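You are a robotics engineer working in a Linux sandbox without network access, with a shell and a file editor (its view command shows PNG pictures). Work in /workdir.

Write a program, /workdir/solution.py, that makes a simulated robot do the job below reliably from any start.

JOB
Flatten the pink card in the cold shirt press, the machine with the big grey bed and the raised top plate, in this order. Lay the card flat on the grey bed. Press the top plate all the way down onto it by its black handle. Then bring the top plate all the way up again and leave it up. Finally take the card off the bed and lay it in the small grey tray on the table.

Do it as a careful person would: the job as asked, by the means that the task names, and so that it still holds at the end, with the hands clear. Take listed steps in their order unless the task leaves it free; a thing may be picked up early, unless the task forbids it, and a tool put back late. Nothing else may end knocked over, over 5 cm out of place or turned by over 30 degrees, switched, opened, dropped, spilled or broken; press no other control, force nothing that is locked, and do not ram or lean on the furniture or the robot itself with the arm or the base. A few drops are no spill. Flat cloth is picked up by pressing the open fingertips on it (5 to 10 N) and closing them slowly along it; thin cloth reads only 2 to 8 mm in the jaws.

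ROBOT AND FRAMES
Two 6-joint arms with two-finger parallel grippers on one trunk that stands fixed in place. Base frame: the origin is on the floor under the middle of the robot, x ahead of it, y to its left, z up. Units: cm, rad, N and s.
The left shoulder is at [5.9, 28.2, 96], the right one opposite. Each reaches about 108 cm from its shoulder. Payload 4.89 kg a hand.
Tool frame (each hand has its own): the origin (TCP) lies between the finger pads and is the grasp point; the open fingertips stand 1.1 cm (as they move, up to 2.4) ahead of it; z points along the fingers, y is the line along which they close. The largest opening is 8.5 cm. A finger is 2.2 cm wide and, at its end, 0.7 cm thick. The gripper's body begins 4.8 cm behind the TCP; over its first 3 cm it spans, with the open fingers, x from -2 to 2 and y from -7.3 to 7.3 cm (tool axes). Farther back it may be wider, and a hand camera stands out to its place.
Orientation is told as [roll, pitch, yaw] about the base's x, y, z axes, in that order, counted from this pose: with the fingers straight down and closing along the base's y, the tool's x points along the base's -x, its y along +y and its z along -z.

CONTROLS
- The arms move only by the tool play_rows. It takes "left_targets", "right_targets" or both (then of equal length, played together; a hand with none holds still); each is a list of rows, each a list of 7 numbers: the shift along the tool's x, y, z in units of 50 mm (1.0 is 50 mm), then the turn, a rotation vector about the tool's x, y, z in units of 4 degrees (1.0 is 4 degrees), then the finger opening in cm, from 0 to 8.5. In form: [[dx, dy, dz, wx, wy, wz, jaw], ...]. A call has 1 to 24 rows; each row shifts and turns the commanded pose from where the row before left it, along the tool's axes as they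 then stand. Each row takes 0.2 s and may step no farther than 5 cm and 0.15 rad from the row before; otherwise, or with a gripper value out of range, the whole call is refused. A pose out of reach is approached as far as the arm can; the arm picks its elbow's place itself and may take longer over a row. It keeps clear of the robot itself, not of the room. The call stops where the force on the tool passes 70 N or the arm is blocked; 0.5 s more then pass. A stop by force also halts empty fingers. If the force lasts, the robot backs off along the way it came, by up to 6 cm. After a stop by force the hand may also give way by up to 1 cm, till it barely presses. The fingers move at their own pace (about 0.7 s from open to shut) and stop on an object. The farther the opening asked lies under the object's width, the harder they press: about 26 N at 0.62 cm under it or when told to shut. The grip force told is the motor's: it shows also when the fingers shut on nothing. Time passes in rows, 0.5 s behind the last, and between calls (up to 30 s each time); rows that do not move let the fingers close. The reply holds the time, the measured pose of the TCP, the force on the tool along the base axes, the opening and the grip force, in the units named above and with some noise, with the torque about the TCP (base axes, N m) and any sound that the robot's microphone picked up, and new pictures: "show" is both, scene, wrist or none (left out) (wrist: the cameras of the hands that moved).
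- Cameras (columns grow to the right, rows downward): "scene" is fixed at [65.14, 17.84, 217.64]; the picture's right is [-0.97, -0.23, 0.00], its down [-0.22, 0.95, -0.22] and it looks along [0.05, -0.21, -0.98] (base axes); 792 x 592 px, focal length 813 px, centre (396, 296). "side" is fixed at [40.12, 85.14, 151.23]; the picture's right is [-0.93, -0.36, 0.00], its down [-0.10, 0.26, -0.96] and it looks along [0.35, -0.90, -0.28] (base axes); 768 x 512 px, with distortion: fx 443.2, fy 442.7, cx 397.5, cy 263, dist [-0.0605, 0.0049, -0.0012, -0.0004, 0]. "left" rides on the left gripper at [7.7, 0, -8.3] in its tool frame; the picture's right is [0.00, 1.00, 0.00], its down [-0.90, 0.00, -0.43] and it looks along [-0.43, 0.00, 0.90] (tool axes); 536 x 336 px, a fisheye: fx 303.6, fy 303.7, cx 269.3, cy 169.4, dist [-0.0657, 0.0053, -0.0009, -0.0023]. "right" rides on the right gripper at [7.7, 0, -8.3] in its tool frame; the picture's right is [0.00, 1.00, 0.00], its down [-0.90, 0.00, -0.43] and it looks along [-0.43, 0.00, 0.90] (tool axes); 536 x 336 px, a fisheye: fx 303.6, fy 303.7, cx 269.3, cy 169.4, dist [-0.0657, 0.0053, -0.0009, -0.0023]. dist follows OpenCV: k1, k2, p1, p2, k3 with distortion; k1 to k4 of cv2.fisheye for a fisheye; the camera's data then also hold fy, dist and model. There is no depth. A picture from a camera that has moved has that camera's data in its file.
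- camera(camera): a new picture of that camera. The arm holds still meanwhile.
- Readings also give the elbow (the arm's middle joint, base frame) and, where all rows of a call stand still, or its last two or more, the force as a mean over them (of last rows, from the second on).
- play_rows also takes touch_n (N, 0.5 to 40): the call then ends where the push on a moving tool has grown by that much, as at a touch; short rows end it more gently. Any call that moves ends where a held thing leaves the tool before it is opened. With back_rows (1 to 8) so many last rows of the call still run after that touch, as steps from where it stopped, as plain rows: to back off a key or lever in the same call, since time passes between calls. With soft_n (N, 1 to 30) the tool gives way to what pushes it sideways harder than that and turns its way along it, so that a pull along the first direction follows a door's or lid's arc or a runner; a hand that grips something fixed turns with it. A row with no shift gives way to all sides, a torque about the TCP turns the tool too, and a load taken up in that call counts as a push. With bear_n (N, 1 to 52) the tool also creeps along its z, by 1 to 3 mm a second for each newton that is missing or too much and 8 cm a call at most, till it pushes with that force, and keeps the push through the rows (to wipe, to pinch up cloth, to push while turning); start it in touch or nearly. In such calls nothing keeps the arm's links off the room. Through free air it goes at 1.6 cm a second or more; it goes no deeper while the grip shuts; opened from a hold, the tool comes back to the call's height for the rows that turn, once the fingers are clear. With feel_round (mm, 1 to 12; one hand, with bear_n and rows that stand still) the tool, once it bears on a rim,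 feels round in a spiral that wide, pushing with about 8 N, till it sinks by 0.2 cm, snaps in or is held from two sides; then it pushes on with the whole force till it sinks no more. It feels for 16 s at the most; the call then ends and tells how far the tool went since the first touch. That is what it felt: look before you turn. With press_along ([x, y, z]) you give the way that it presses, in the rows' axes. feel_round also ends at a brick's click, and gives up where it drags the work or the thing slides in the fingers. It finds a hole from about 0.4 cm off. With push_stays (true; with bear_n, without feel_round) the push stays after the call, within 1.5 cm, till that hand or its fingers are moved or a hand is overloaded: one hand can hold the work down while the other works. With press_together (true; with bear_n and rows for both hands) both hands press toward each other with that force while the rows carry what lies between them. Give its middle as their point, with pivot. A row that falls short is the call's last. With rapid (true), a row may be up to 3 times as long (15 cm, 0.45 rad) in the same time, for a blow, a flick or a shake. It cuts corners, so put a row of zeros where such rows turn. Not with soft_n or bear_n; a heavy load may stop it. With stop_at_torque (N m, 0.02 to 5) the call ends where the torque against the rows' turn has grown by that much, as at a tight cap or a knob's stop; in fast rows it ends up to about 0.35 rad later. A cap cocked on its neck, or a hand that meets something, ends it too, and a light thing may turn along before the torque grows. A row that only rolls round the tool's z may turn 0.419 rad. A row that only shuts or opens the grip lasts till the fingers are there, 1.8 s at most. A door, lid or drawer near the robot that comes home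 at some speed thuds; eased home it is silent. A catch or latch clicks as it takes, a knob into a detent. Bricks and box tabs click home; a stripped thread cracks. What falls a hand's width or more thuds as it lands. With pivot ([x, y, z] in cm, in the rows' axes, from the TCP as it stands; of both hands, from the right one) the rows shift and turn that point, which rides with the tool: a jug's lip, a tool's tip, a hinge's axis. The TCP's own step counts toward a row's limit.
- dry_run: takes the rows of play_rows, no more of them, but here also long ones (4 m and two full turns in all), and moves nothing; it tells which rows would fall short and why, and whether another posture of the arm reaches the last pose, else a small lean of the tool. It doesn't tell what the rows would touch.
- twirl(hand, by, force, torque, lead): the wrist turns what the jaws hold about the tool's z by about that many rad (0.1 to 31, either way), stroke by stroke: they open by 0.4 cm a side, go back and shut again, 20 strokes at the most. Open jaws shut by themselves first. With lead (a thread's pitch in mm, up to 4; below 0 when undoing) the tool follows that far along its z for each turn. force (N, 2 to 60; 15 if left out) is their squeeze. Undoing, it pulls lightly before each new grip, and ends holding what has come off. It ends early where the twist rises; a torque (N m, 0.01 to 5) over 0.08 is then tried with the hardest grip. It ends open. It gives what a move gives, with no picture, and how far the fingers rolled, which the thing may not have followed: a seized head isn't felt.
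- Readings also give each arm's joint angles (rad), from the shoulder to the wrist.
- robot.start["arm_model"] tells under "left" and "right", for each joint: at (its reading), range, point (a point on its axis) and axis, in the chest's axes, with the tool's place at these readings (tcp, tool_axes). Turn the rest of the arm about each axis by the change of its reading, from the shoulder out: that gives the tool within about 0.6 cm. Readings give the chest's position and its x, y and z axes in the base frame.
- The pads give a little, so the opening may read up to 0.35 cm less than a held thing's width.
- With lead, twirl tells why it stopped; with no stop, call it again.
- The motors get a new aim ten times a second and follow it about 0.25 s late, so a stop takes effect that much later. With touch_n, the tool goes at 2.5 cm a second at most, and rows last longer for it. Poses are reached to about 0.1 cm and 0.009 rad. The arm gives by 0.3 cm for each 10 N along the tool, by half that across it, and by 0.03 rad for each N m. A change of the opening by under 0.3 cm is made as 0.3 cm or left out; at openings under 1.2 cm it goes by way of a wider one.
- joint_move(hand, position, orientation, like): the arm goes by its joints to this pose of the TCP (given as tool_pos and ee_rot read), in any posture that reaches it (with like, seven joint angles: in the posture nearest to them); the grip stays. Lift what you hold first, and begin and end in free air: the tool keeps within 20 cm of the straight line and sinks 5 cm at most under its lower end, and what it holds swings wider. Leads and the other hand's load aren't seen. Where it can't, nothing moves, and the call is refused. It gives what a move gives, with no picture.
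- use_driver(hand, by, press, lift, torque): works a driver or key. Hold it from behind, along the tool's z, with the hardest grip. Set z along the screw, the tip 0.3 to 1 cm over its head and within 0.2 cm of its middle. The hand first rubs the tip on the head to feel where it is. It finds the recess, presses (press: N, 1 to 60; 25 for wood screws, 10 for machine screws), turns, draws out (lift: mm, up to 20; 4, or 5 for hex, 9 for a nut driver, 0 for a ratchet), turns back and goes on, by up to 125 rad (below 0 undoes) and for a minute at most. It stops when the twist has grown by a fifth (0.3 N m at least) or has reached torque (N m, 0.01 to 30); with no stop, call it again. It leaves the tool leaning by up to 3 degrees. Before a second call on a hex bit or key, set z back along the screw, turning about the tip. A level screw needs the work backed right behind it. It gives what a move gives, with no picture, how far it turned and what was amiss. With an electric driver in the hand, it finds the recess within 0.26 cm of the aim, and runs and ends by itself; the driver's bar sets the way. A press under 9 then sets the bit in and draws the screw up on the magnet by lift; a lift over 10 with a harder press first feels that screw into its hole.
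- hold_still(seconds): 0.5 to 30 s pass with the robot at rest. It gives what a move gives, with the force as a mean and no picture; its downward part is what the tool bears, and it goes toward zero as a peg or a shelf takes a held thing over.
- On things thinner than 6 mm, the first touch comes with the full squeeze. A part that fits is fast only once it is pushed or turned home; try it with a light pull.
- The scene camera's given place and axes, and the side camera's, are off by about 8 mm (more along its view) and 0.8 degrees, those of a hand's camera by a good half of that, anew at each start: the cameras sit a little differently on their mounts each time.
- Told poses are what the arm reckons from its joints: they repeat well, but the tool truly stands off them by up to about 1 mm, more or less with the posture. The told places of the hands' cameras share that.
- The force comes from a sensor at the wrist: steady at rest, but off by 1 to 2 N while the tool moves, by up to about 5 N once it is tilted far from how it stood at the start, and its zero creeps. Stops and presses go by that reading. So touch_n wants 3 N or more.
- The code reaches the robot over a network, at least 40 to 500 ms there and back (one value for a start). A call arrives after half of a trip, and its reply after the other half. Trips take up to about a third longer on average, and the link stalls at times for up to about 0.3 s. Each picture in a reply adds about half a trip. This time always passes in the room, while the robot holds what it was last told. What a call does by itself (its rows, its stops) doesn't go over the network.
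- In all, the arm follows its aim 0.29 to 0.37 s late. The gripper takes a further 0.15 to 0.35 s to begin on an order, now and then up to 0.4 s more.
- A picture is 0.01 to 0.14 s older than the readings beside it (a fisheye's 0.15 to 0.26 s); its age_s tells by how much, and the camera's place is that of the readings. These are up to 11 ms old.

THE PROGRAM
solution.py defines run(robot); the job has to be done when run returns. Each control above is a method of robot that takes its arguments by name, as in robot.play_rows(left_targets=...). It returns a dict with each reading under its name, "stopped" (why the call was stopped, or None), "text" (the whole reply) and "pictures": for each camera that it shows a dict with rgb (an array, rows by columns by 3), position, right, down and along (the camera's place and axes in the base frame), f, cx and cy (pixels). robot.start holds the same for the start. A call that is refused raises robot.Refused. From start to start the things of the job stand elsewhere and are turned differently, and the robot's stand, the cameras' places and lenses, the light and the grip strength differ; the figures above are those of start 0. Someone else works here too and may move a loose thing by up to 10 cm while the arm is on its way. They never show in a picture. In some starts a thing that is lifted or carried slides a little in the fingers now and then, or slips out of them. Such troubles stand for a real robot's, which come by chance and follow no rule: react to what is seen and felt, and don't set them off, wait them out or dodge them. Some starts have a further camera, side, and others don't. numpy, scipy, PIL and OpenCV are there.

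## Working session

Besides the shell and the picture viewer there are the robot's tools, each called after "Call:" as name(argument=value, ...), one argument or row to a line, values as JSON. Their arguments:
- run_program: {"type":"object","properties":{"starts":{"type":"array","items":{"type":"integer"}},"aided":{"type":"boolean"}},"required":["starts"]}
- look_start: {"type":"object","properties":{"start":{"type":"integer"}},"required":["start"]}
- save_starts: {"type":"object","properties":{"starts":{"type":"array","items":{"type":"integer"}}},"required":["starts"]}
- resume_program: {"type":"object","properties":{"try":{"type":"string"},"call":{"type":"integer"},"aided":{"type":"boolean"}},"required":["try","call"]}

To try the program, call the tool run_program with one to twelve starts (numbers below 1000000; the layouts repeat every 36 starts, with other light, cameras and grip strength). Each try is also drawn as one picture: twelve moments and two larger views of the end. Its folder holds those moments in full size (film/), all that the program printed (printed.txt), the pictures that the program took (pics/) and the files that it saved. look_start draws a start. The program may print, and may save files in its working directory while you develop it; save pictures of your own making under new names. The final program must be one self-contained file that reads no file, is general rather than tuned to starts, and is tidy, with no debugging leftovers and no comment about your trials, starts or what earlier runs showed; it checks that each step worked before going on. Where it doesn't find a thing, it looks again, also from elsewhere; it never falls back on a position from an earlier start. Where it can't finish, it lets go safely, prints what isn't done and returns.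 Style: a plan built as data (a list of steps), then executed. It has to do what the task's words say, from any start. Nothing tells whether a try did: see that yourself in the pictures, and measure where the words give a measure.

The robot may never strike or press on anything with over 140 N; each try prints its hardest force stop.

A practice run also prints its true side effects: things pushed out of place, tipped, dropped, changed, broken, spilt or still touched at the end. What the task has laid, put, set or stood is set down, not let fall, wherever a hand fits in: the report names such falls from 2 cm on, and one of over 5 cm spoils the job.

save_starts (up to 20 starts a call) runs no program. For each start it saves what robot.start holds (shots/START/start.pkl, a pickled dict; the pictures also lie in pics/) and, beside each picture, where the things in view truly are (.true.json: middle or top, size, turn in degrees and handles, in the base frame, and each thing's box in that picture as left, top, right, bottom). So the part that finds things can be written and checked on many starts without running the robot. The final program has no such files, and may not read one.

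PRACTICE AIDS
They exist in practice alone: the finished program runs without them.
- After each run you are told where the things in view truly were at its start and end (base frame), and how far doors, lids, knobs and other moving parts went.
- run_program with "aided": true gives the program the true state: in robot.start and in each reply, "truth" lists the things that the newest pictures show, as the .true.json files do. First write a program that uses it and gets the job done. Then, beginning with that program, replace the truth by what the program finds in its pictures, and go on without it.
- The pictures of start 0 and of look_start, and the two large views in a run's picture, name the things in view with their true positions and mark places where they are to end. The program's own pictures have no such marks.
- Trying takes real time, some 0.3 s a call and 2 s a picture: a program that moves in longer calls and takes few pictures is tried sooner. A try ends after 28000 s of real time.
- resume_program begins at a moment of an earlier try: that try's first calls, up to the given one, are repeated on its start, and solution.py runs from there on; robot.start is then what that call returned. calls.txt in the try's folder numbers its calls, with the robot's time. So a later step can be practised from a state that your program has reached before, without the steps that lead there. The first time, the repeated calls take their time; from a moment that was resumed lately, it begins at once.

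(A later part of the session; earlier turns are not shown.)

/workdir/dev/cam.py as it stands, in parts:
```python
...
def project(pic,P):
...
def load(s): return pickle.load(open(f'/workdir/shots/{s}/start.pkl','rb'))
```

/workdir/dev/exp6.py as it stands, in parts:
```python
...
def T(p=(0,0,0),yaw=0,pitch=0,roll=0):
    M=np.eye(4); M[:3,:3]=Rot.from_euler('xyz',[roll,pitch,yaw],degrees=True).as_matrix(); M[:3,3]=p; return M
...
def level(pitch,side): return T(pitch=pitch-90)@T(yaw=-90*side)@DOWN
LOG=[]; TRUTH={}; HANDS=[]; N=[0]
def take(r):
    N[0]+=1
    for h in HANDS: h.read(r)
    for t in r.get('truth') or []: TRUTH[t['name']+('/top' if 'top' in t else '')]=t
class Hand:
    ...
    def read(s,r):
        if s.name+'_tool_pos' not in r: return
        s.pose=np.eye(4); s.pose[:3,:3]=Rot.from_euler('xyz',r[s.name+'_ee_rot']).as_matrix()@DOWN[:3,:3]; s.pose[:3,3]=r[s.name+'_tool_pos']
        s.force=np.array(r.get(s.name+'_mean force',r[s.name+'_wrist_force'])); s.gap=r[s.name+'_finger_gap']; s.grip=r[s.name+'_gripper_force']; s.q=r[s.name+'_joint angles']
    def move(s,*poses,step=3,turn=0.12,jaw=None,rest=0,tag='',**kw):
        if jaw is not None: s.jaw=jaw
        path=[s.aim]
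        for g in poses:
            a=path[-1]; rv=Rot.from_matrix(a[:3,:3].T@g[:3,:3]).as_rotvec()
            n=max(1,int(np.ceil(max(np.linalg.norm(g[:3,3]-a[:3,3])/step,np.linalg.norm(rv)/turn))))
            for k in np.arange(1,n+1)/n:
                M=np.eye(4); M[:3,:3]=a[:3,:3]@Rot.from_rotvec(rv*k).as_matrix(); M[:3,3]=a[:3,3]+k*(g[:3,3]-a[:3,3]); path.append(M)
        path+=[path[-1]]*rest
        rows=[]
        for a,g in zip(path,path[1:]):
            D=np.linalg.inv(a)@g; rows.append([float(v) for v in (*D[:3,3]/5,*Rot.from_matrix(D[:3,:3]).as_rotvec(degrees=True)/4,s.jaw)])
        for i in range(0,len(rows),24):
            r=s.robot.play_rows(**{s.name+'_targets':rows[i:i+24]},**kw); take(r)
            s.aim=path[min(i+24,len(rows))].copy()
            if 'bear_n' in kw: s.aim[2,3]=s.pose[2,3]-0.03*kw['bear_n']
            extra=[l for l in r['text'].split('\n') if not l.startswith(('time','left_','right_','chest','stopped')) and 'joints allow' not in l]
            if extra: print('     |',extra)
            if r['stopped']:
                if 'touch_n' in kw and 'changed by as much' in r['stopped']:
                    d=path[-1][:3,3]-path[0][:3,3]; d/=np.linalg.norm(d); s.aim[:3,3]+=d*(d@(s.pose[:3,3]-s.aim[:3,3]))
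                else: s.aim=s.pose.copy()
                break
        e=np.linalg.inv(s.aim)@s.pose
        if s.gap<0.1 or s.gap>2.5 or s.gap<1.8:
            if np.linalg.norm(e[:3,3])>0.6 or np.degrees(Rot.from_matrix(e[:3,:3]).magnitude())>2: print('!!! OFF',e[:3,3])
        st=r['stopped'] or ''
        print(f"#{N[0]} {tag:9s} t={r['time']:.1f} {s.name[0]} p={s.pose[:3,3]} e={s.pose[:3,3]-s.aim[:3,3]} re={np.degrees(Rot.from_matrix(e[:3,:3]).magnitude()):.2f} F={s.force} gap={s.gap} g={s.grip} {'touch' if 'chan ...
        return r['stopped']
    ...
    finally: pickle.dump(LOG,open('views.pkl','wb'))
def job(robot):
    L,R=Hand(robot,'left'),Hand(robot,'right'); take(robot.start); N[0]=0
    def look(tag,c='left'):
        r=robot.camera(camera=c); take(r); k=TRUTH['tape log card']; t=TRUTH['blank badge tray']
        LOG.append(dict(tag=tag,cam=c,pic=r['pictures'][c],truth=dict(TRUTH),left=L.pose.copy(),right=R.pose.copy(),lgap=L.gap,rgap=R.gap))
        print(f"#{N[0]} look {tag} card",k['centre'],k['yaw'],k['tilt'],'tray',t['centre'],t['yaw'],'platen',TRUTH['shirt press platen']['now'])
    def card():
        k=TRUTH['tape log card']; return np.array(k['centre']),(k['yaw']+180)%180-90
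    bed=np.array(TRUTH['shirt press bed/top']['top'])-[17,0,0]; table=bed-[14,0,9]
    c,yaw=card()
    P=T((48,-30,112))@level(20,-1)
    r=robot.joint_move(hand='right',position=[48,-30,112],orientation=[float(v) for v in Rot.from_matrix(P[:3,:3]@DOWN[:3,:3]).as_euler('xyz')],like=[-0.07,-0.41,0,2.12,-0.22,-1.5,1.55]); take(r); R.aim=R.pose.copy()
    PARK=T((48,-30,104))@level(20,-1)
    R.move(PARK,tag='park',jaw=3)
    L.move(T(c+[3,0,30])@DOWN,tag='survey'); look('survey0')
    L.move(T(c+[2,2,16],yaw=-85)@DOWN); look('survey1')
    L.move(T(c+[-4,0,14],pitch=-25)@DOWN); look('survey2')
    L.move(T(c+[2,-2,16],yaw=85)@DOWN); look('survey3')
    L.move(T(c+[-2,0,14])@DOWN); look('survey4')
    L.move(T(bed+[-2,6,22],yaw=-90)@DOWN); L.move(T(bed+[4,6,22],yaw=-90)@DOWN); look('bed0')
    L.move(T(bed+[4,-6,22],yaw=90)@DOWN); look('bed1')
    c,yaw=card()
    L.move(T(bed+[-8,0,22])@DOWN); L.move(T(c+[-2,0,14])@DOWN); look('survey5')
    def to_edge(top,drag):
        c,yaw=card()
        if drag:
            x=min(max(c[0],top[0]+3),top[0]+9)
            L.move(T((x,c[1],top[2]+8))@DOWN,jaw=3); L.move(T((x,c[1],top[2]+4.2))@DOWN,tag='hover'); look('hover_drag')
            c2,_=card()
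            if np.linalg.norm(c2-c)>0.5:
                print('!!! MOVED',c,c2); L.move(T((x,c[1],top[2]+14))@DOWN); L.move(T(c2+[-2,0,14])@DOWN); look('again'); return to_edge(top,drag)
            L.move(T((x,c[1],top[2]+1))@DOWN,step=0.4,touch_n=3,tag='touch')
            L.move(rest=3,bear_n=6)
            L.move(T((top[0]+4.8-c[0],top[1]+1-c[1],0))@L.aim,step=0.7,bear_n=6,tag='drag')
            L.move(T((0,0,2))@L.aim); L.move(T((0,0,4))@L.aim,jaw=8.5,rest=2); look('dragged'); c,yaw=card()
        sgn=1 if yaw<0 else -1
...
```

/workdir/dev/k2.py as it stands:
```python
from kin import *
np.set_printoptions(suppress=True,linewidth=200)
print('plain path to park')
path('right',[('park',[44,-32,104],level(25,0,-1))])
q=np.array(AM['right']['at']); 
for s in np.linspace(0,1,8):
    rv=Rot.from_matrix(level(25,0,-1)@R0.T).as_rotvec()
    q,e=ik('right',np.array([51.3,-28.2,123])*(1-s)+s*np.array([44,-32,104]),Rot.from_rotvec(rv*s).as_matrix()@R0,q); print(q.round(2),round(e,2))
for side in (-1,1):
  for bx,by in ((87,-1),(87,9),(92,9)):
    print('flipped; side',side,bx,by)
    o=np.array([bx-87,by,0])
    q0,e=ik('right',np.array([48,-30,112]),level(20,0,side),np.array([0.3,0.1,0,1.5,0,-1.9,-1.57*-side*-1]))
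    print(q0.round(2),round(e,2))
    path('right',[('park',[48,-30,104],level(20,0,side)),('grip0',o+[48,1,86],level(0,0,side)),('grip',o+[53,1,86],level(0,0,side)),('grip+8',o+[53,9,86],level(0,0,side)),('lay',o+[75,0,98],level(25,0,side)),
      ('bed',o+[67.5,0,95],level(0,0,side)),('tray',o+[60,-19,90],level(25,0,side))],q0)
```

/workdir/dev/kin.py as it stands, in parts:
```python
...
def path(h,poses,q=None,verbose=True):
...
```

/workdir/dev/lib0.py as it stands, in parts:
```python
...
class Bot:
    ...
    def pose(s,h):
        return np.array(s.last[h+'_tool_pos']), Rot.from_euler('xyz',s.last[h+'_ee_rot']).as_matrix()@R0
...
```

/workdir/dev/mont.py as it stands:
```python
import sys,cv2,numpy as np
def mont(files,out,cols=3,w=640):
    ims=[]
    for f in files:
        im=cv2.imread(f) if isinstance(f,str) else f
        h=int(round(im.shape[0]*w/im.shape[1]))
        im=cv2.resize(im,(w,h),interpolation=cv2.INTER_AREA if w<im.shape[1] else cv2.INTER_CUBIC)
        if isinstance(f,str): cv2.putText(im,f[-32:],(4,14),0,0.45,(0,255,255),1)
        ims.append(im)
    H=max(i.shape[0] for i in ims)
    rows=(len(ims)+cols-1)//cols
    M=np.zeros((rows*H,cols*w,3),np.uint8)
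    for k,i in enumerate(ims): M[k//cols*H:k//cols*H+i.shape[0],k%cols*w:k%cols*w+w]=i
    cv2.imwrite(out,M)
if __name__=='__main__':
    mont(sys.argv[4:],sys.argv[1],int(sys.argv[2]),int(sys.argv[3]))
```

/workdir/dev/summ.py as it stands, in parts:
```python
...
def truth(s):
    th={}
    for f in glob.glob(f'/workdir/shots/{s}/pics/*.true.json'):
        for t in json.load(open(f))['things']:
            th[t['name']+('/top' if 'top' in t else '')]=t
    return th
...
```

```bash
cd /workdir; for d in runs/009_start*; do echo "$d $(grep -E 'look (survey|bed|hover_drag)' $d/printed.txt | sed -e 's/.*card//' -e 's/platen.*//' | uniq | tr -d '\n') $(grep -c MOVED $d/printed.txt) $(grep -o 'tray \[[^]]*\]' $d/printed.txt | uniq | wc -l)"; done; grep -h "held thing left" runs/009*/printed.txt | grep " r p=" | head; cat dev/k2.py | head -3; python3 - <<'E'
import pickle,numpy as np
np.set_printoptions(precision=2,suppress=True,linewidth=200)
d=pickle.load(open('/workdir/shots/0/start.pkl','rb'))
m=d['arm_model']['left']
for k in m: print(k,np.array(m[k]).round(2).tolist())
E
```

```text
runs/009_start0  [62.2, 7.9, 86.1] -89.0 0 tray [63.0, -15.0, 87.0] -90.0  0 1
runs/009_start1  [64.0, 4.7, 86.1] 108.0 0 tray [63.0, -15.0, 87.0] -90.0  0 1
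runs/009_start10  [63.2, 15.3, 86.1] 89.0 0 tray [63.0, -10.0, 87.0] -90.0  0 1
runs/009_start11  [63.6, 8.1, 86.1] -100.0 0 tray [63.0, -10.0, 87.0] -90.0  0 1
runs/009_start19  [68.3, 11.8, 86.1] 57.0 0 tray [68.0, -10.0, 87.0] -90.0  0 1
runs/009_start22  [63.9, 11.6, 86.1] -90.0 0 tray [63.0, -10.0, 87.0] -90.0  0 1
runs/009_start3  [61.2, 15.2, 86.1] -59.0 0 tray [63.0, -10.0, 87.0] -90.0  0 2
runs/009_start4  [64.5, 8.4, 86.1] 79.0 0 tray [63.0, -15.0, 87.0] -90.0  0 1
runs/009_start5  [61.2, 15.5, 86.1] 133.0 0 tray [63.0, -10.0, 87.0] -90.0  0 1
runs/009_start7  [61.6, 5.9, 86.1] -20.0 0 tray [63.0, -20.0, 87.0] -90.0  0 1
runs/009_start8  [62.0, 17.5, 86.1] 5.0 0 tray [63.0, -10.0, 87.0] -90.0  0 1
runs/009_start9  [63.0, 16.2, 86.1] -126.0 0 tray [63.0, -10.0, 87.0] -90.0  0 1
from kin import *
np.set_printoptions(suppress=True,linewidth=200)
print('plain path to park')
at [0.01, -0.07, 0.0, 1.41, 1.35, 1.57, 0.01]
range [[-2.97, 2.97], [-1.66, 1.95], [0.0, 0.0], [0.03, 2.86], [-1.15, 4.76], [-2.97, 2.97], [-3.05, 3.05]]
point [[6.0, 42.0, 0.0], [5.88, 28.2, 0.0], [5.88, 28.2, 0.0], [3.18, 41.33, 42.41], [41.39, 40.98, 51.15], [41.28, 28.28, 51.15], [51.27, 28.19, 41.15]]
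axis [[0.0, 0.0, -1.0], [0.01, 1.0, 0.0], [0.0, 0.0, 0.0], [0.01, 1.0, 0.0], [-0.01, -1.0, 0.0], [1.0, -0.01, -0.0], [0.0, -0.0, 1.0]]Traceback (most recent call last):
  File "<stdin>", line 5, in <module>
numpy._core._exceptions._UFuncOutputCastingError: Cannot cast ufunc 'multiply' output from dtype('float64') to dtype('bool') with casting rule 'same_kind'
```

```bash
cd /workdir; python3 - <<'E'
s=open('dev/exp6.py').read()
head=s[:s.index('def job(robot):')]
head=head.replace("        print(f\"#{N[0]} {tag:9s}","        log(f\"#{N[0]} {tag:9s}").replace("if extra: print(","if extra: log(").replace("print('!!! OFF'","log('!!! OFF'")
head+='''
LOGF=open('log.txt','w')
def log(*a): print(*a,file=LOGF,flush=True)
'''
open('dev/lib1.py','w').write(head)
job='''
def job(robot):
    L,R=Hand(robot,'left'),Hand(robot,'right'); take(robot.start); N[0]=0
    bed=np.array(TRUTH['shirt press bed/top']['top'])-[17,0,0]
    def look(tag,c='left'):
        r=robot.camera(camera=c); take(r)
        LOG.append(dict(tag=tag,cam=c,pic=r['pictures'][c],truth=dict(TRUTH),left=L.pose.copy(),right=R.pose.copy(),lgap=L.gap,rgap=R.gap))
    R.move(T((-6,-8,0))@R.aim)
    piv=bed+[40.5,0,6]; h0=bed+[18.5,4,46.1]
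    H=level(12,1); S=T(h0+[-19,-2,7])@level(20,1)
    L.move(T((50,20,140))@level(45,1),S,jaw=6,tag='standoff'); look('handle0')
    L.move(T(h0)@H@T((0,0,-7)),T(h0)@H,tag='in',rest=2); F0=L.force
    L.move(jaw=0,rest=1,tag='close'); g=L.grip
    def at(a): return T((T(piv,pitch=a-55)@np.r_[h0-piv,1])[:3])@H
    L.move(*[at(x) for x in np.linspace(55,2,27)[1:]],at(-0.6),rest=2)
    L.move(at(0.2),jaw=8.5,rest=4)
    up=np.sign(H[2,1])
    K=T((0,up*3.15,1.0))
    L.move(at(-0.3)@K,rest=2); F0=L.force
    out=[]
    for a in [1,2,2.6]+list(np.arange(2.9,6.6,0.25)):
        s=L.move(at(a)@K,step=0.25,rest=3); F=L.force-F0; b=(L.pose@np.linalg.inv(K))[:3,3]-piv
        out.append((round(a,2),round(float(np.linalg.norm(F)),1),round(float(F[0]),0),round(np.degrees(np.arctan2(b[2],-b[0]))-6.25,1),L.gap))
        if s: print(s[:70]); break
        if len(out)>2 and out[-1][1]<out[-2][1]-3: break
    print('g',g,*out[-3:])
    look('hooked')
'''
open('dev/exp7.py','w').write(head+job)
E
cp dev/exp7.py solution.py
```

```text
(no output)
```

Call:
run_program(
  starts=[5,8,10,19,22,9],
  aided=true,
)

```text
start 5: the program ran to its end; ended at 34 s after 17 calls; force stops 0; side effects: press lid is still touched; picture: runs/010_start5/film.png
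truly, at the start (base frame, cm): tape log card middle [61.2, 15.5, 86.1], turned 133.0 degrees; shirt press bed top [87.0, 9.0, 95.0], turned -90.0 degrees; shirt press platen middle [95.1, 9.0, 117.4], turned to 55.0 degrees (shut 0.0, open 55.0); blank badge tray top [63.0, -10.0, 86.3], turned -90.0 degrees; old notes cassette middle [64.0, -27.0, 86.4], turned -85.0 degrees; badge press lever middle [92.5, -31.0, 126.8], turned to -0.0 degrees (shut 0.0, open 60.0); scrap tape reel middle [66.0, -44.0, 86.5], turned 15.0 degrees; blank badge tray middle [63.0, -10.0, 87.0], turned -90.0 degrees
truly, at the end (base frame, cm): tape log card middle [61.2, 15.5, 86.1], turned 133.0 degrees; shirt press bed top [87.0, 9.0, 95.0], turned -90.0 degrees; shirt press platen middle [88.1, 9.0, 98.4], turned to 1.5 degrees (shut 0.0, open 55.0); blank badge tray top [63.0, -10.0, 86.3], turned -90.0 degrees; blank badge tray middle [63.0, -10.0, 87.0], turned -90.0 degrees; old notes cassette middle [64.0, -27.0, 86.4], turned -85.0 degrees; scrap tape reel middle [66.0, -44.0, 86.5], turned 15.0 degrees
truly, parts that move: shirt press platen turns from 0 (shut) to 55 (open) degrees: 55 at the start, -0 to 55 on the way, 1.5 at the end; badge press lever turns from 0 (shut) to 60 (open) degrees: -0 at the start, -0 to -0 on the way, -0 at the end
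g 19.9 (np.float64(3.15), 61.2, -17.0, np.float64(0.3), 8.55) (np.float64(3.4), 65.6, -17.0, np.float64(0.4), 8.55) (np.float64(3.65), 61.9, -16.0, np.float64(1.3), 8.55)

start 8: the program ran to its end; ended at 35 s after 17 calls; force stops 1, the hardest at 70 N; side effects: press lid is still touched; picture: runs/010_start8/film.png
truly, at the start (base frame, cm): tape log card middle [62.0, 17.5, 86.1], turned 5.0 degrees; shirt press bed top [87.0, 9.0, 95.0], turned -90.0 degrees; shirt press platen middle [95.1, 9.0, 117.4], turned to 55.0 degrees (shut 0.0, open 55.0); blank badge tray top [63.0, -10.0, 86.3], turned -90.0 degrees; old notes cassette middle [64.0, -27.0, 86.4], turned -85.0 degrees; badge press lever middle [92.5, -31.0, 126.8], turned to -0.0 degrees (shut 0.0, open 60.0); scrap tape reel middle [66.0, -44.0, 86.5], turned 15.0 degrees; blank badge tray middle [63.0, -10.0, 87.0], turned -90.0 degrees
truly, at the end (base frame, cm): tape log card middle [62.0, 17.5, 86.1], turned 5.0 degrees; shirt press bed top [87.0, 9.0, 95.0], turned -90.0 degrees; shirt press platen middle [88.2, 9.0, 97.9], turned to 0.1 degrees (shut 0.0, open 55.0); blank badge tray top [63.0, -10.0, 86.3], turned -90.0 degrees; blank badge tray middle [63.0, -10.0, 87.0], turned -90.0 degrees; old notes cassette middle [64.0, -27.0, 86.4], turned -85.0 degrees; scrap tape reel middle [66.0, -44.0, 86.5], turned 15.0 degrees
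truly, parts that move: shirt press platen turns from 0 (shut) to 55 (open) degrees: 55 at the start, -0 to 55 on the way, 0.1 at the end; badge press lever turns from 0 (shut) to 60 (open) degrees: -0 at the start, -0 to -0 on the way, -0 at the end
stopped in row 3 (left hand): the force on the tool passed its limit a
g 30.5 (np.float64(3.15), 60.2, -16.0, np.float64(0.2), 8.56) (np.float64(3.4), 65.0, -18.0, np.float64(0.3), 8.56) (np.float64(3.65), 68.8, -18.0, np.float64(0.1), 8.56)

start 10: the program ran to its end; ended at 39 s after 18 calls; force stops 1, the hardest at 70 N; side effects: press lid is still touched; picture: runs/010_start10/film.png
truly, at the start (base frame, cm): tape log card middle [63.2, 15.3, 86.1], turned 89.0 degrees; shirt press bed top [87.0, 9.0, 95.0], turned -90.0 degrees; shirt press platen middle [95.1, 9.0, 117.4], turned to 55.0 degrees (shut 0.0, open 55.0); blank badge tray top [63.0, -10.0, 86.3], turned -90.0 degrees; old notes cassette middle [64.0, -27.0, 86.4], turned -85.0 degrees; badge press lever middle [92.5, -31.0, 126.8], turned to -0.0 degrees (shut 0.0, open 60.0); scrap tape reel middle [66.0, -44.0, 86.5], turned 15.0 degrees; blank badge tray middle [63.0, -10.0, 87.0], turned -90.0 degrees
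truly, at the end (base frame, cm): tape log card middle [63.2, 15.3, 86.1], turned 89.0 degrees; shirt press bed top [87.0, 9.0, 95.0], turned -90.0 degrees; shirt press platen middle [88.2, 9.0, 97.8], turned to 0.0 degrees (shut 0.0, open 55.0); blank badge tray top [63.0, -10.0, 86.3], turned -90.0 degrees; blank badge tray middle [63.0, -10.0, 87.0], turned -90.0 degrees; old notes cassette middle [64.0, -27.0, 86.4], turned -85.0 degrees; scrap tape reel middle [66.0, -44.0, 86.5], turned 15.0 degrees
truly, parts that move: shirt press platen turns from 0 (shut) to 55 (open) degrees: 55 at the start, -0 to 55 on the way, 0 at the end; badge press lever turns from 0 (shut) to 60 (open) degrees: -0 at the start, -0 to -0 on the way, -0 at the end
stopped in row 2 (left hand): the force on the tool passed its limit a
g 34.0 (np.float64(3.4), 64.5, -16.0, np.float64(0.4), 8.57) (np.float64(3.65), 67.3, -16.0, np.float64(0.4), 8.57) (np.float64(3.9), 14.6, -1.0, np.float64(0.1), 8.57)

start 19: the program ran to its end; ended at 39 s after 19 calls; force stops 0; side effects: press lid is still touched; picture: runs/010_start19/film.png
truly, at the start (base frame, cm): tape log card middle [68.3, 11.8, 86.1], turned 57.0 degrees; shirt press bed top [92.0, 9.0, 95.0], turned -90.0 degrees; shirt press platen middle [100.1, 9.0, 117.4], turned to 55.0 degrees (shut 0.0, open 55.0); blank badge tray top [68.0, -10.0, 86.3], turned -90.0 degrees; old notes cassette middle [69.0, -27.0, 86.4], turned -85.0 degrees; blank badge tray middle [68.0, -10.0, 87.0], turned -90.0 degrees; scrap tape reel middle [71.0, -44.0, 86.5], turned 15.0 degrees
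truly, at the end (base frame, cm): tape log card middle [68.3, 11.8, 86.1], turned 57.0 degrees; shirt press bed top [92.0, 9.0, 95.0], turned -90.0 degrees; shirt press platen middle [93.1, 9.0, 98.7], turned to 2.4 degrees (shut 0.0, open 55.0); blank badge tray top [68.0, -10.0, 86.3], turned -90.0 degrees; blank badge tray middle [68.0, -10.0, 87.0], turned -90.0 degrees; old notes cassette middle [69.0, -27.0, 86.4], turned -85.0 degrees
truly, parts that move: shirt press platen turns from 0 (shut) to 55 (open) degrees: 55 at the start, -0 to 55 on the way, 2.4 at the end
g 28.9 (np.float64(3.4), 63.6, -18.0, np.float64(0.3), 8.55) (np.float64(3.65), 66.2, -18.0, np.float64(0.3), 8.55) (np.float64(3.9), 57.7, -16.0, np.float64(2.4), 8.55)

start 22: the program ran to its end; ended at 42 s after 18 calls; force stops 0; side effects: press lid is still touched; picture: runs/010_start22/film.png
truly, at the start (base frame, cm): tape log card middle [63.9, 11.6, 86.1], turned -90.0 degrees; shirt press bed top [87.0, 9.0, 95.0], turned -90.0 degrees; shirt press platen middle [95.1, 9.0, 117.4], turned to 55.0 degrees (shut 0.0, open 55.0); blank badge tray top [63.0, -10.0, 86.3], turned -90.0 degrees; old notes cassette middle [64.0, -27.0, 86.4], turned -85.0 degrees; badge press lever middle [92.5, -31.0, 126.8], turned to -0.0 degrees (shut 0.0, open 60.0); scrap tape reel middle [66.0, -44.0, 86.5], turned 15.0 degrees; blank badge tray middle [63.0, -10.0, 87.0], turned -90.0 degrees
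truly, at the end (base frame, cm): tape log card middle [63.9, 11.6, 86.1], turned -90.0 degrees; shirt press bed top [87.0, 9.0, 95.0], turned -90.0 degrees; shirt press platen middle [88.1, 9.0, 98.8], turned to 2.4 degrees (shut 0.0, open 55.0); blank badge tray top [63.0, -10.0, 86.3], turned -90.0 degrees; blank badge tray middle [63.0, -10.0, 87.0], turned -90.0 degrees; old notes cassette middle [64.0, -27.0, 86.4], turned -85.0 degrees; scrap tape reel middle [66.0, -44.0, 86.5], turned 15.0 degrees
truly, parts that move: shirt press platen turns from 0 (shut) to 55 (open) degrees: 55 at the start, -0 to 55 on the way, 2.4 at the end; badge press lever turns from 0 (shut) to 60 (open) degrees: -0 at the start, -0 to -0 on the way, -0 at the end
g 34.9 (np.float64(3.4), 64.7, -18.0, np.float64(0.4), 8.56) (np.float64(3.65), 69.4, -18.0, np.float64(0.4), 8.56) (np.float64(3.9), 43.2, -12.0, np.float64(2.5), 8.56)

start 9: the program ran to its end; ended at 34 s after 17 calls; force stops 1, the hardest at 70 N; side effects: press lid is still touched; picture: runs/010_start9/film.png
truly, at the start (base frame, cm): tape log card middle [63.0, 16.2, 86.1], turned -126.0 degrees; shirt press bed top [87.0, 9.0, 95.0], turned -90.0 degrees; shirt press platen middle [95.1, 9.0, 117.4], turned to 55.0 degrees (shut 0.0, open 55.0); blank badge tray top [63.0, -10.0, 86.3], turned -90.0 degrees; old notes cassette middle [64.0, -27.0, 86.4], turned -85.0 degrees; badge press lever middle [92.5, -31.0, 126.8], turned to -0.0 degrees (shut 0.0, open 60.0); scrap tape reel middle [66.0, -44.0, 86.5], turned 15.0 degrees; blank badge tray middle [63.0, -10.0, 87.0], turned -90.0 degrees
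truly, at the end (base frame, cm): tape log card middle [63.0, 16.2, 86.1], turned -126.0 degrees; shirt press bed top [87.0, 9.0, 95.0], turned -90.0 degrees; shirt press platen middle [88.2, 9.0, 97.9], turned to 0.1 degrees (shut 0.0, open 55.0); blank badge tray top [63.0, -10.0, 86.3], turned -90.0 degrees; blank badge tray middle [63.0, -10.0, 87.0], turned -90.0 degrees; old notes cassette middle [64.0, -27.0, 86.4], turned -85.0 degrees; scrap tape reel middle [66.0, -44.0, 86.5], turned 15.0 degrees
truly, parts that move: shirt press platen turns from 0 (shut) to 55 (open) degrees: 55 at the start, -0 to 55 on the way, 0.1 at the end; badge press lever turns from 0 (shut) to 60 (open) degrees: -0 at the start, -0 to -0 on the way, -0 at the end
stopped in row 3 (left hand): the force on the tool passed its limit a
g 38.4 (np.float64(3.15), 61.9, -17.0, np.float64(0.3), 8.57) (np.float64(3.4), 64.6, -17.0, np.float64(0.3), 8.57) (np.float64(3.65), 68.8, -19.0, np.float64(0.1), 8.57)
```

```bash
cd /workdir; cat > dev/show.py <<'E'
import sys,pickle,cv2
sys.path.insert(0,'/workdir/dev')
from mont import mont
def views(run): return pickle.load(open(f'/workdir/runs/{run}/views.pkl','rb'))
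if __name__=='__main__':
    out,cols,w=sys.argv[1],int(sys.argv[2]),int(sys.argv[3]); ims=[]
    for spec in sys.argv[4:]:
        run,tags=spec.split(':')
        for v in views(run):
            if v['tag'] in tags.split(','):
                im=v['pic']['rgb'][...,::-1].copy(); cv2.putText(im,run[-7:]+' '+v['tag'],(4,14),0,0.5,(0,255,255),1); ims.append(im)
    mont(ims,out,cols,w)
E
python3 dev/show.py dev/m1.png 3 536 009_start3:survey0,survey1,survey2,survey3,survey4,bed0,bed1,hover_drag,hover_cage,handle0,handle1,tray0,over_tray,in_tray
```

```text
(no output)
```

View /workdir/dev/m1.png

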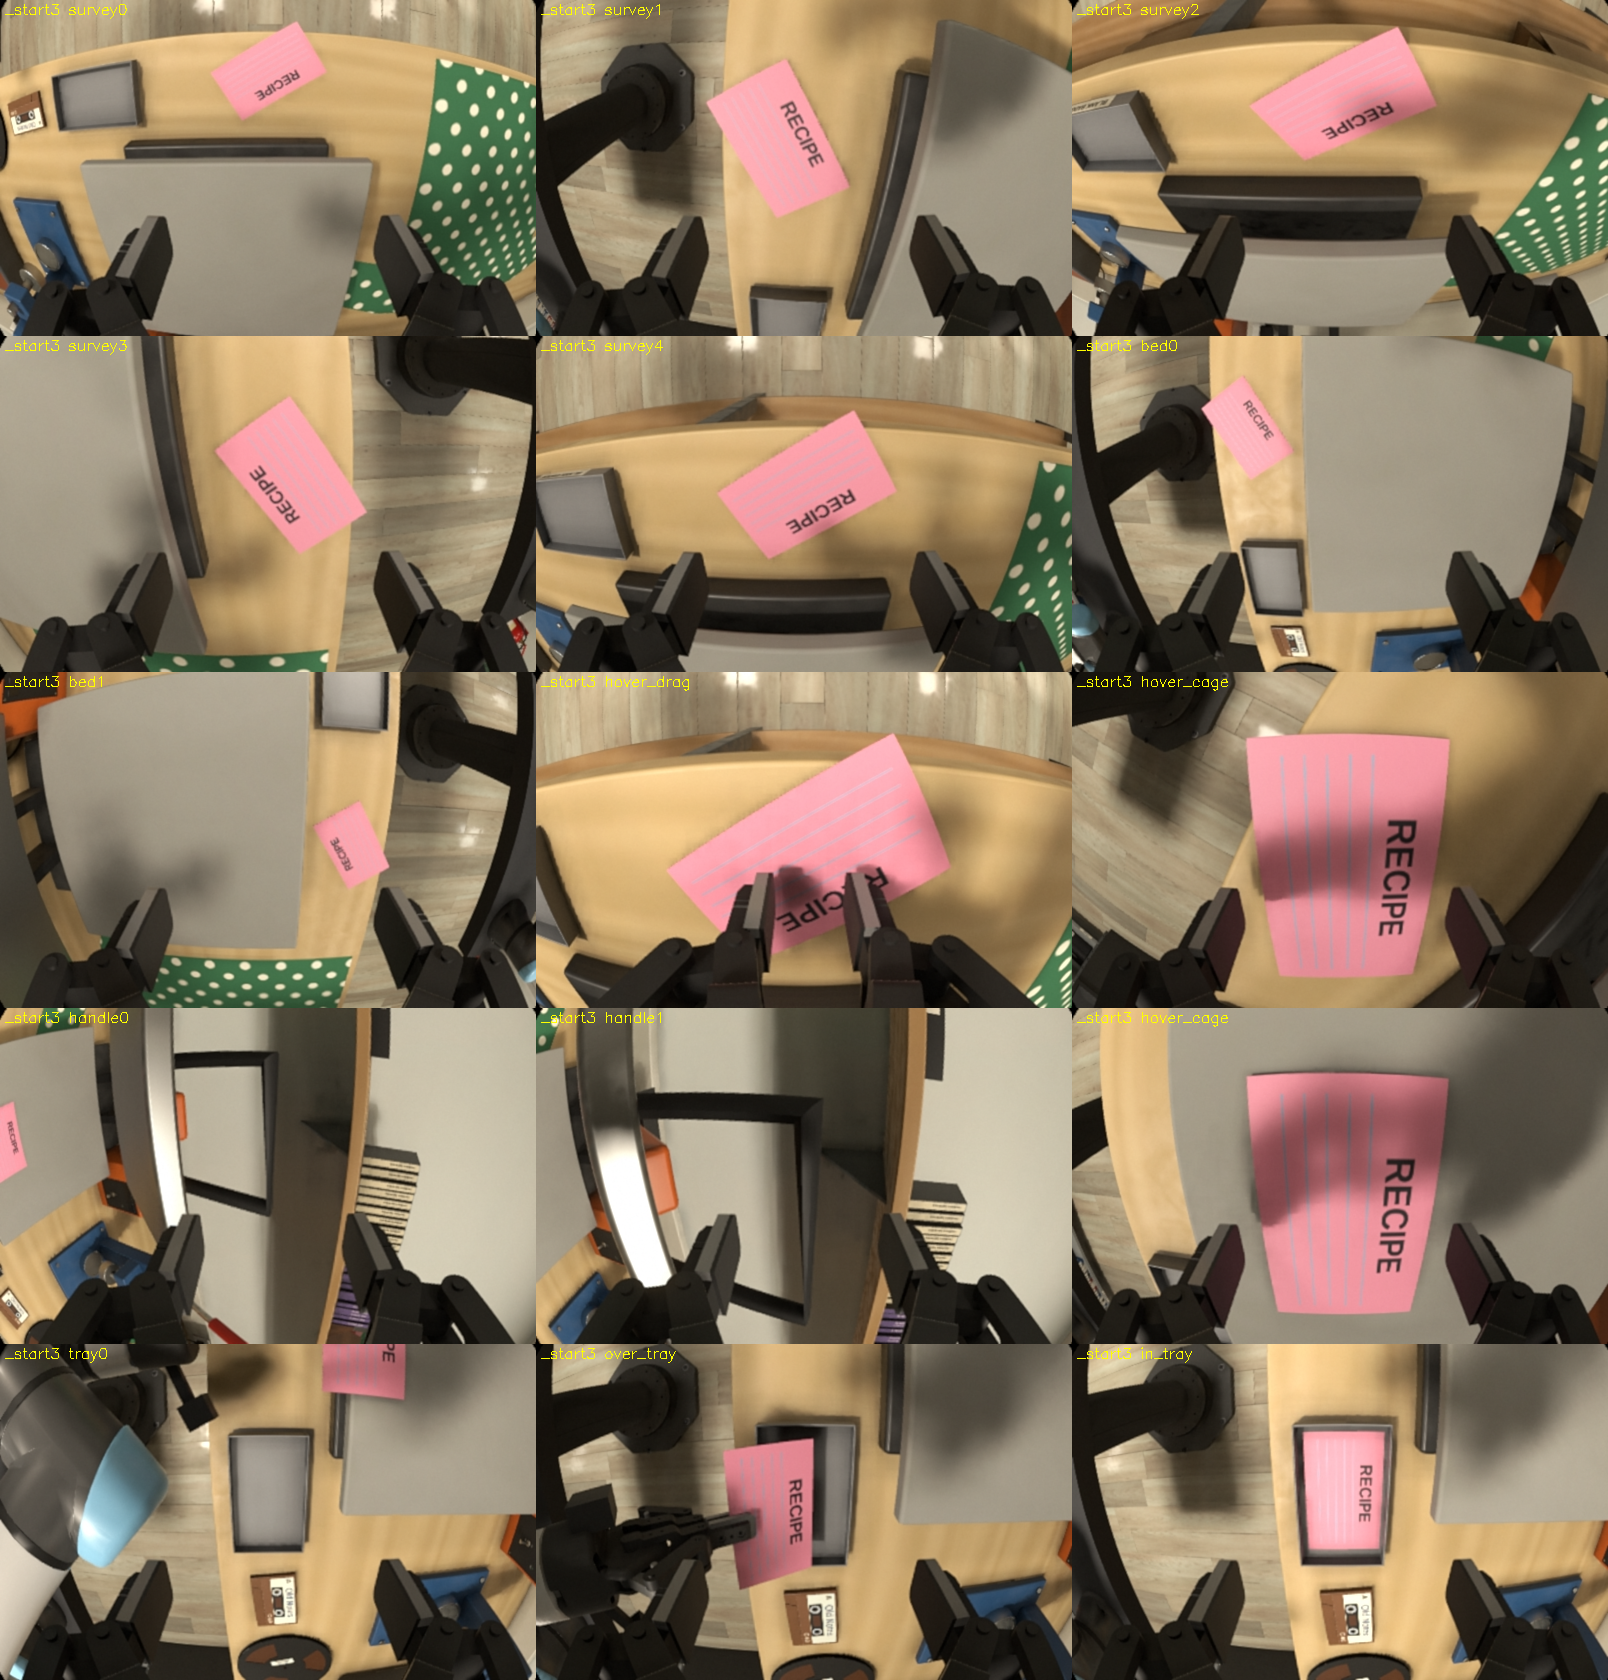

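```bash
cd /workdir; cat > dev/col.py <<'E'
import sys,numpy as np,cv2,glob
sys.path.insert(0,'dev')
from cam import *; from summ import truth; from show import views
np.set_printoptions(precision=2,suppress=True,linewidth=200)
def samp(pic,P):
    uv=project(pic,np.array(P,float)); h,w=pic['rgb'].shape[:2]
    if not(3<uv[0]<w-3 and 3<uv[1]<h-3): return None
    u,v=int(uv[0]),int(uv[1]); return np.median(pic['rgb'][v-2:v+3,u-2:u+3].reshape(-1,3),0)
rows={}
def add(k,c):
    if c is not None: rows.setdefault(k,[]).append(np.r_[np.log((c[0]+4)/(c[1]+4)),np.log((c[2]+4)/(c[1]+4)),c[1]])
def one(cam,pic,t):
    c=np.array(t['tape log card']['centre']); b=np.array(t['shirt press bed/top']['top']); y=np.array(t['blank badge tray/top']['top'])
    add((cam,'card'),samp(pic,c)); add((cam,'bed'),samp(pic,b+[-12,5,0])); add((cam,'tray'),samp(pic,y)); add((cam,'wood'),samp(pic,b+[-26,-9,-9]));add((cam,'wood2'),samp(pic,b+[-26,22,-9]))
    p=b+[-35,5,-9]
    add((cam,'floor'),samp(pic,p))
for s in range(36):
    d=load(s); t=truth(s)
    for cam,pic in d['pictures'].items(): one(cam,pic,t)
for r in glob.glob('runs/009*'):
    for v in views(r[5:]):
        if v['tag']=='survey0': one('surv',v['pic'],v['truth'])
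for k in sorted(rows):
    a=np.array(rows[k]); print(k,len(a),'u',np.percentile(a[:,0],[0,10,50,90,100]),'v',np.percentile(a[:,1],[0,10,50,90,100]),'G',np.percentile(a[:,2],[0,50,100]))
E
python3 dev/col.py; python3 dev/show.py dev/m1.png 4 400 $(for s in 0 1 4 5 7 8 9 10 11 19 22; do echo 009_start$s:survey0; done) 008_start6:survey0 $(for s in 5 8 10 19 22 9; do echo 010_start$s:handle0; done) 009_start11:handle0 008_start6:handle0
```

```text
('left', 'bed') 36 u [0.02 0.03 0.09 0.13 0.2 ] v [-0.25 -0.23 -0.14 -0.07 -0.04] G [ 24.   82.5 165. ]
('left', 'card') 36 u [0.34 0.38 0.48 0.53 0.61] v [-0.01  0.03  0.07  0.11  0.13] G [ 95.  132.5 179. ]
('left', 'floor') 36 u [0.06 0.11 0.29 0.36 0.43] v [-0.52 -0.45 -0.38 -0.17 -0.07] G [ 39.   88.5 132. ]
('left', 'tray') 36 u [0.   0.05 0.08 0.13 0.19] v [-0.17 -0.12 -0.08 -0.05 -0.02] G [ 50.   67.5 106. ]
('left', 'wood') 36 u [0.16 0.2  0.25 0.48 0.55] v [-0.49 -0.44 -0.4  -0.05  0.08] G [ 86.  113.5 181. ]
('left', 'wood2') 36 u [0.15 0.18 0.21 0.26 0.31] v [-0.49 -0.42 -0.37 -0.33 -0.31] G [115.  160.5 202. ]
('right', 'bed') 36 u [0.04 0.06 0.09 0.12 0.18] v [-0.19 -0.15 -0.11 -0.09 -0.07] G [ 93.  134.5 178. ]
('right', 'card') 36 u [0.29 0.4  0.47 0.53 0.58] v [0.02 0.05 0.08 0.1  0.13] G [ 92.  133.5 189. ]
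('right', 'floor') 36 u [0.22 0.26 0.28 0.31 0.35] v [-0.48 -0.45 -0.41 -0.38 -0.36] G [ 92.  123.5 177. ]
('right', 'tray') 36 u [0.02 0.05 0.08 0.11 0.18] v [-0.14 -0.11 -0.07 -0.04 -0.01] G [ 42.   69.5 110. ]
('right', 'wood') 36 u [0.17 0.2  0.24 0.29 0.66] v [-0.45 -0.43 -0.39 -0.34  0.06] G [ 71. 116. 182.]
('right', 'wood2') 36 u [0.14 0.18 0.21 0.23 0.3 ] v [-0.44 -0.4  -0.35 -0.32 -0.31] G [120.  167.5 221. ]
('scene', 'bed') 36 u [0.02 0.05 0.1  0.12 0.15] v [-0.18 -0.15 -0.13 -0.09 -0.07] G [ 92. 111. 156.]
('scene', 'card') 36 u [0.39 0.45 0.5  0.54 0.58] v [0.02 0.05 0.07 0.1  0.12] G [ 78. 114. 157.]
('scene', 'floor') 36 u [0.06 0.1  0.15 0.19 0.2 ] v [-0.27 -0.23 -0.21 -0.17 -0.1 ] G [ 89.  112.5 168. ]
('scene', 'tray') 36 u [0.01 0.05 0.09 0.11 0.14] v [-0.14 -0.1  -0.08 -0.05 -0.02] G [ 42.   59.5 106. ]
('scene', 'wood') 36 u [0.1  0.19 0.24 0.35 0.58] v [-0.45 -0.41 -0.37 -0.13  0.06] G [ 33.  102.5 167. ]
('scene', 'wood2') 36 u [-0.24  0.16  0.22  0.24  0.28] v [-0.45 -0.41 -0.38 -0.34  0.07] G [114. 135. 199.]
('side', 'bed') 36 u [0.03 0.05 0.09 0.12 0.14] v [-0.18 -0.16 -0.13 -0.08 -0.06] G [ 90. 108. 139.]
('side', 'card') 36 u [0.41 0.43 0.48 0.53 0.56] v [-0.01  0.03  0.07  0.11  0.13] G [ 75. 114. 149.]
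('side', 'floor') 36 u [0.08 0.09 0.14 0.3  0.39] v [-0.9  -0.44 -0.23 -0.16 -0.15] G [ 23.  107.5 147. ]
('side', 'tray') 36 u [0.01 0.03 0.08 0.12 0.16] v [-0.14 -0.13 -0.08 -0.04 -0.02] G [36.  59.5 97. ]
('side', 'wood') 36 u [0.1  0.13 0.21 0.47 0.55] v [-0.43 -0.39 -0.29 -0.    0.06] G [ 20.   91.5 142. ]
('side', 'wood2') 31 u [0.15 0.17 0.21 0.24 0.27] v [-0.41 -0.4  -0.35 -0.29 -0.27] G [118. 139. 172.]
('surv', 'bed') 12 u [0.02 0.04 0.09 0.13 0.16] v [-0.15 -0.14 -0.13 -0.07 -0.07] G [104. 127. 160.]
('surv', 'card') 12 u [0.38 0.39 0.44 0.52 0.57] v [0.04 0.05 0.07 0.12 0.13] G [113. 139. 174.]
('surv', 'tray') 12 u [0.   0.03 0.07 0.11 0.13] v [-0.09 -0.08 -0.07 -0.01  0.  ] G [ 92. 118. 153.]
('surv', 'wood') 12 u [0.16 0.17 0.21 0.25 0.27] v [-0.41 -0.4  -0.37 -0.32 -0.31] G [115.  144.5 186. ]
('surv', 'wood2') 12 u [0.14 0.16 0.21 0.24 0.26] v [-0.4  -0.39 -0.37 -0.32 -0.31] G [131.  156.5 197. ]
```

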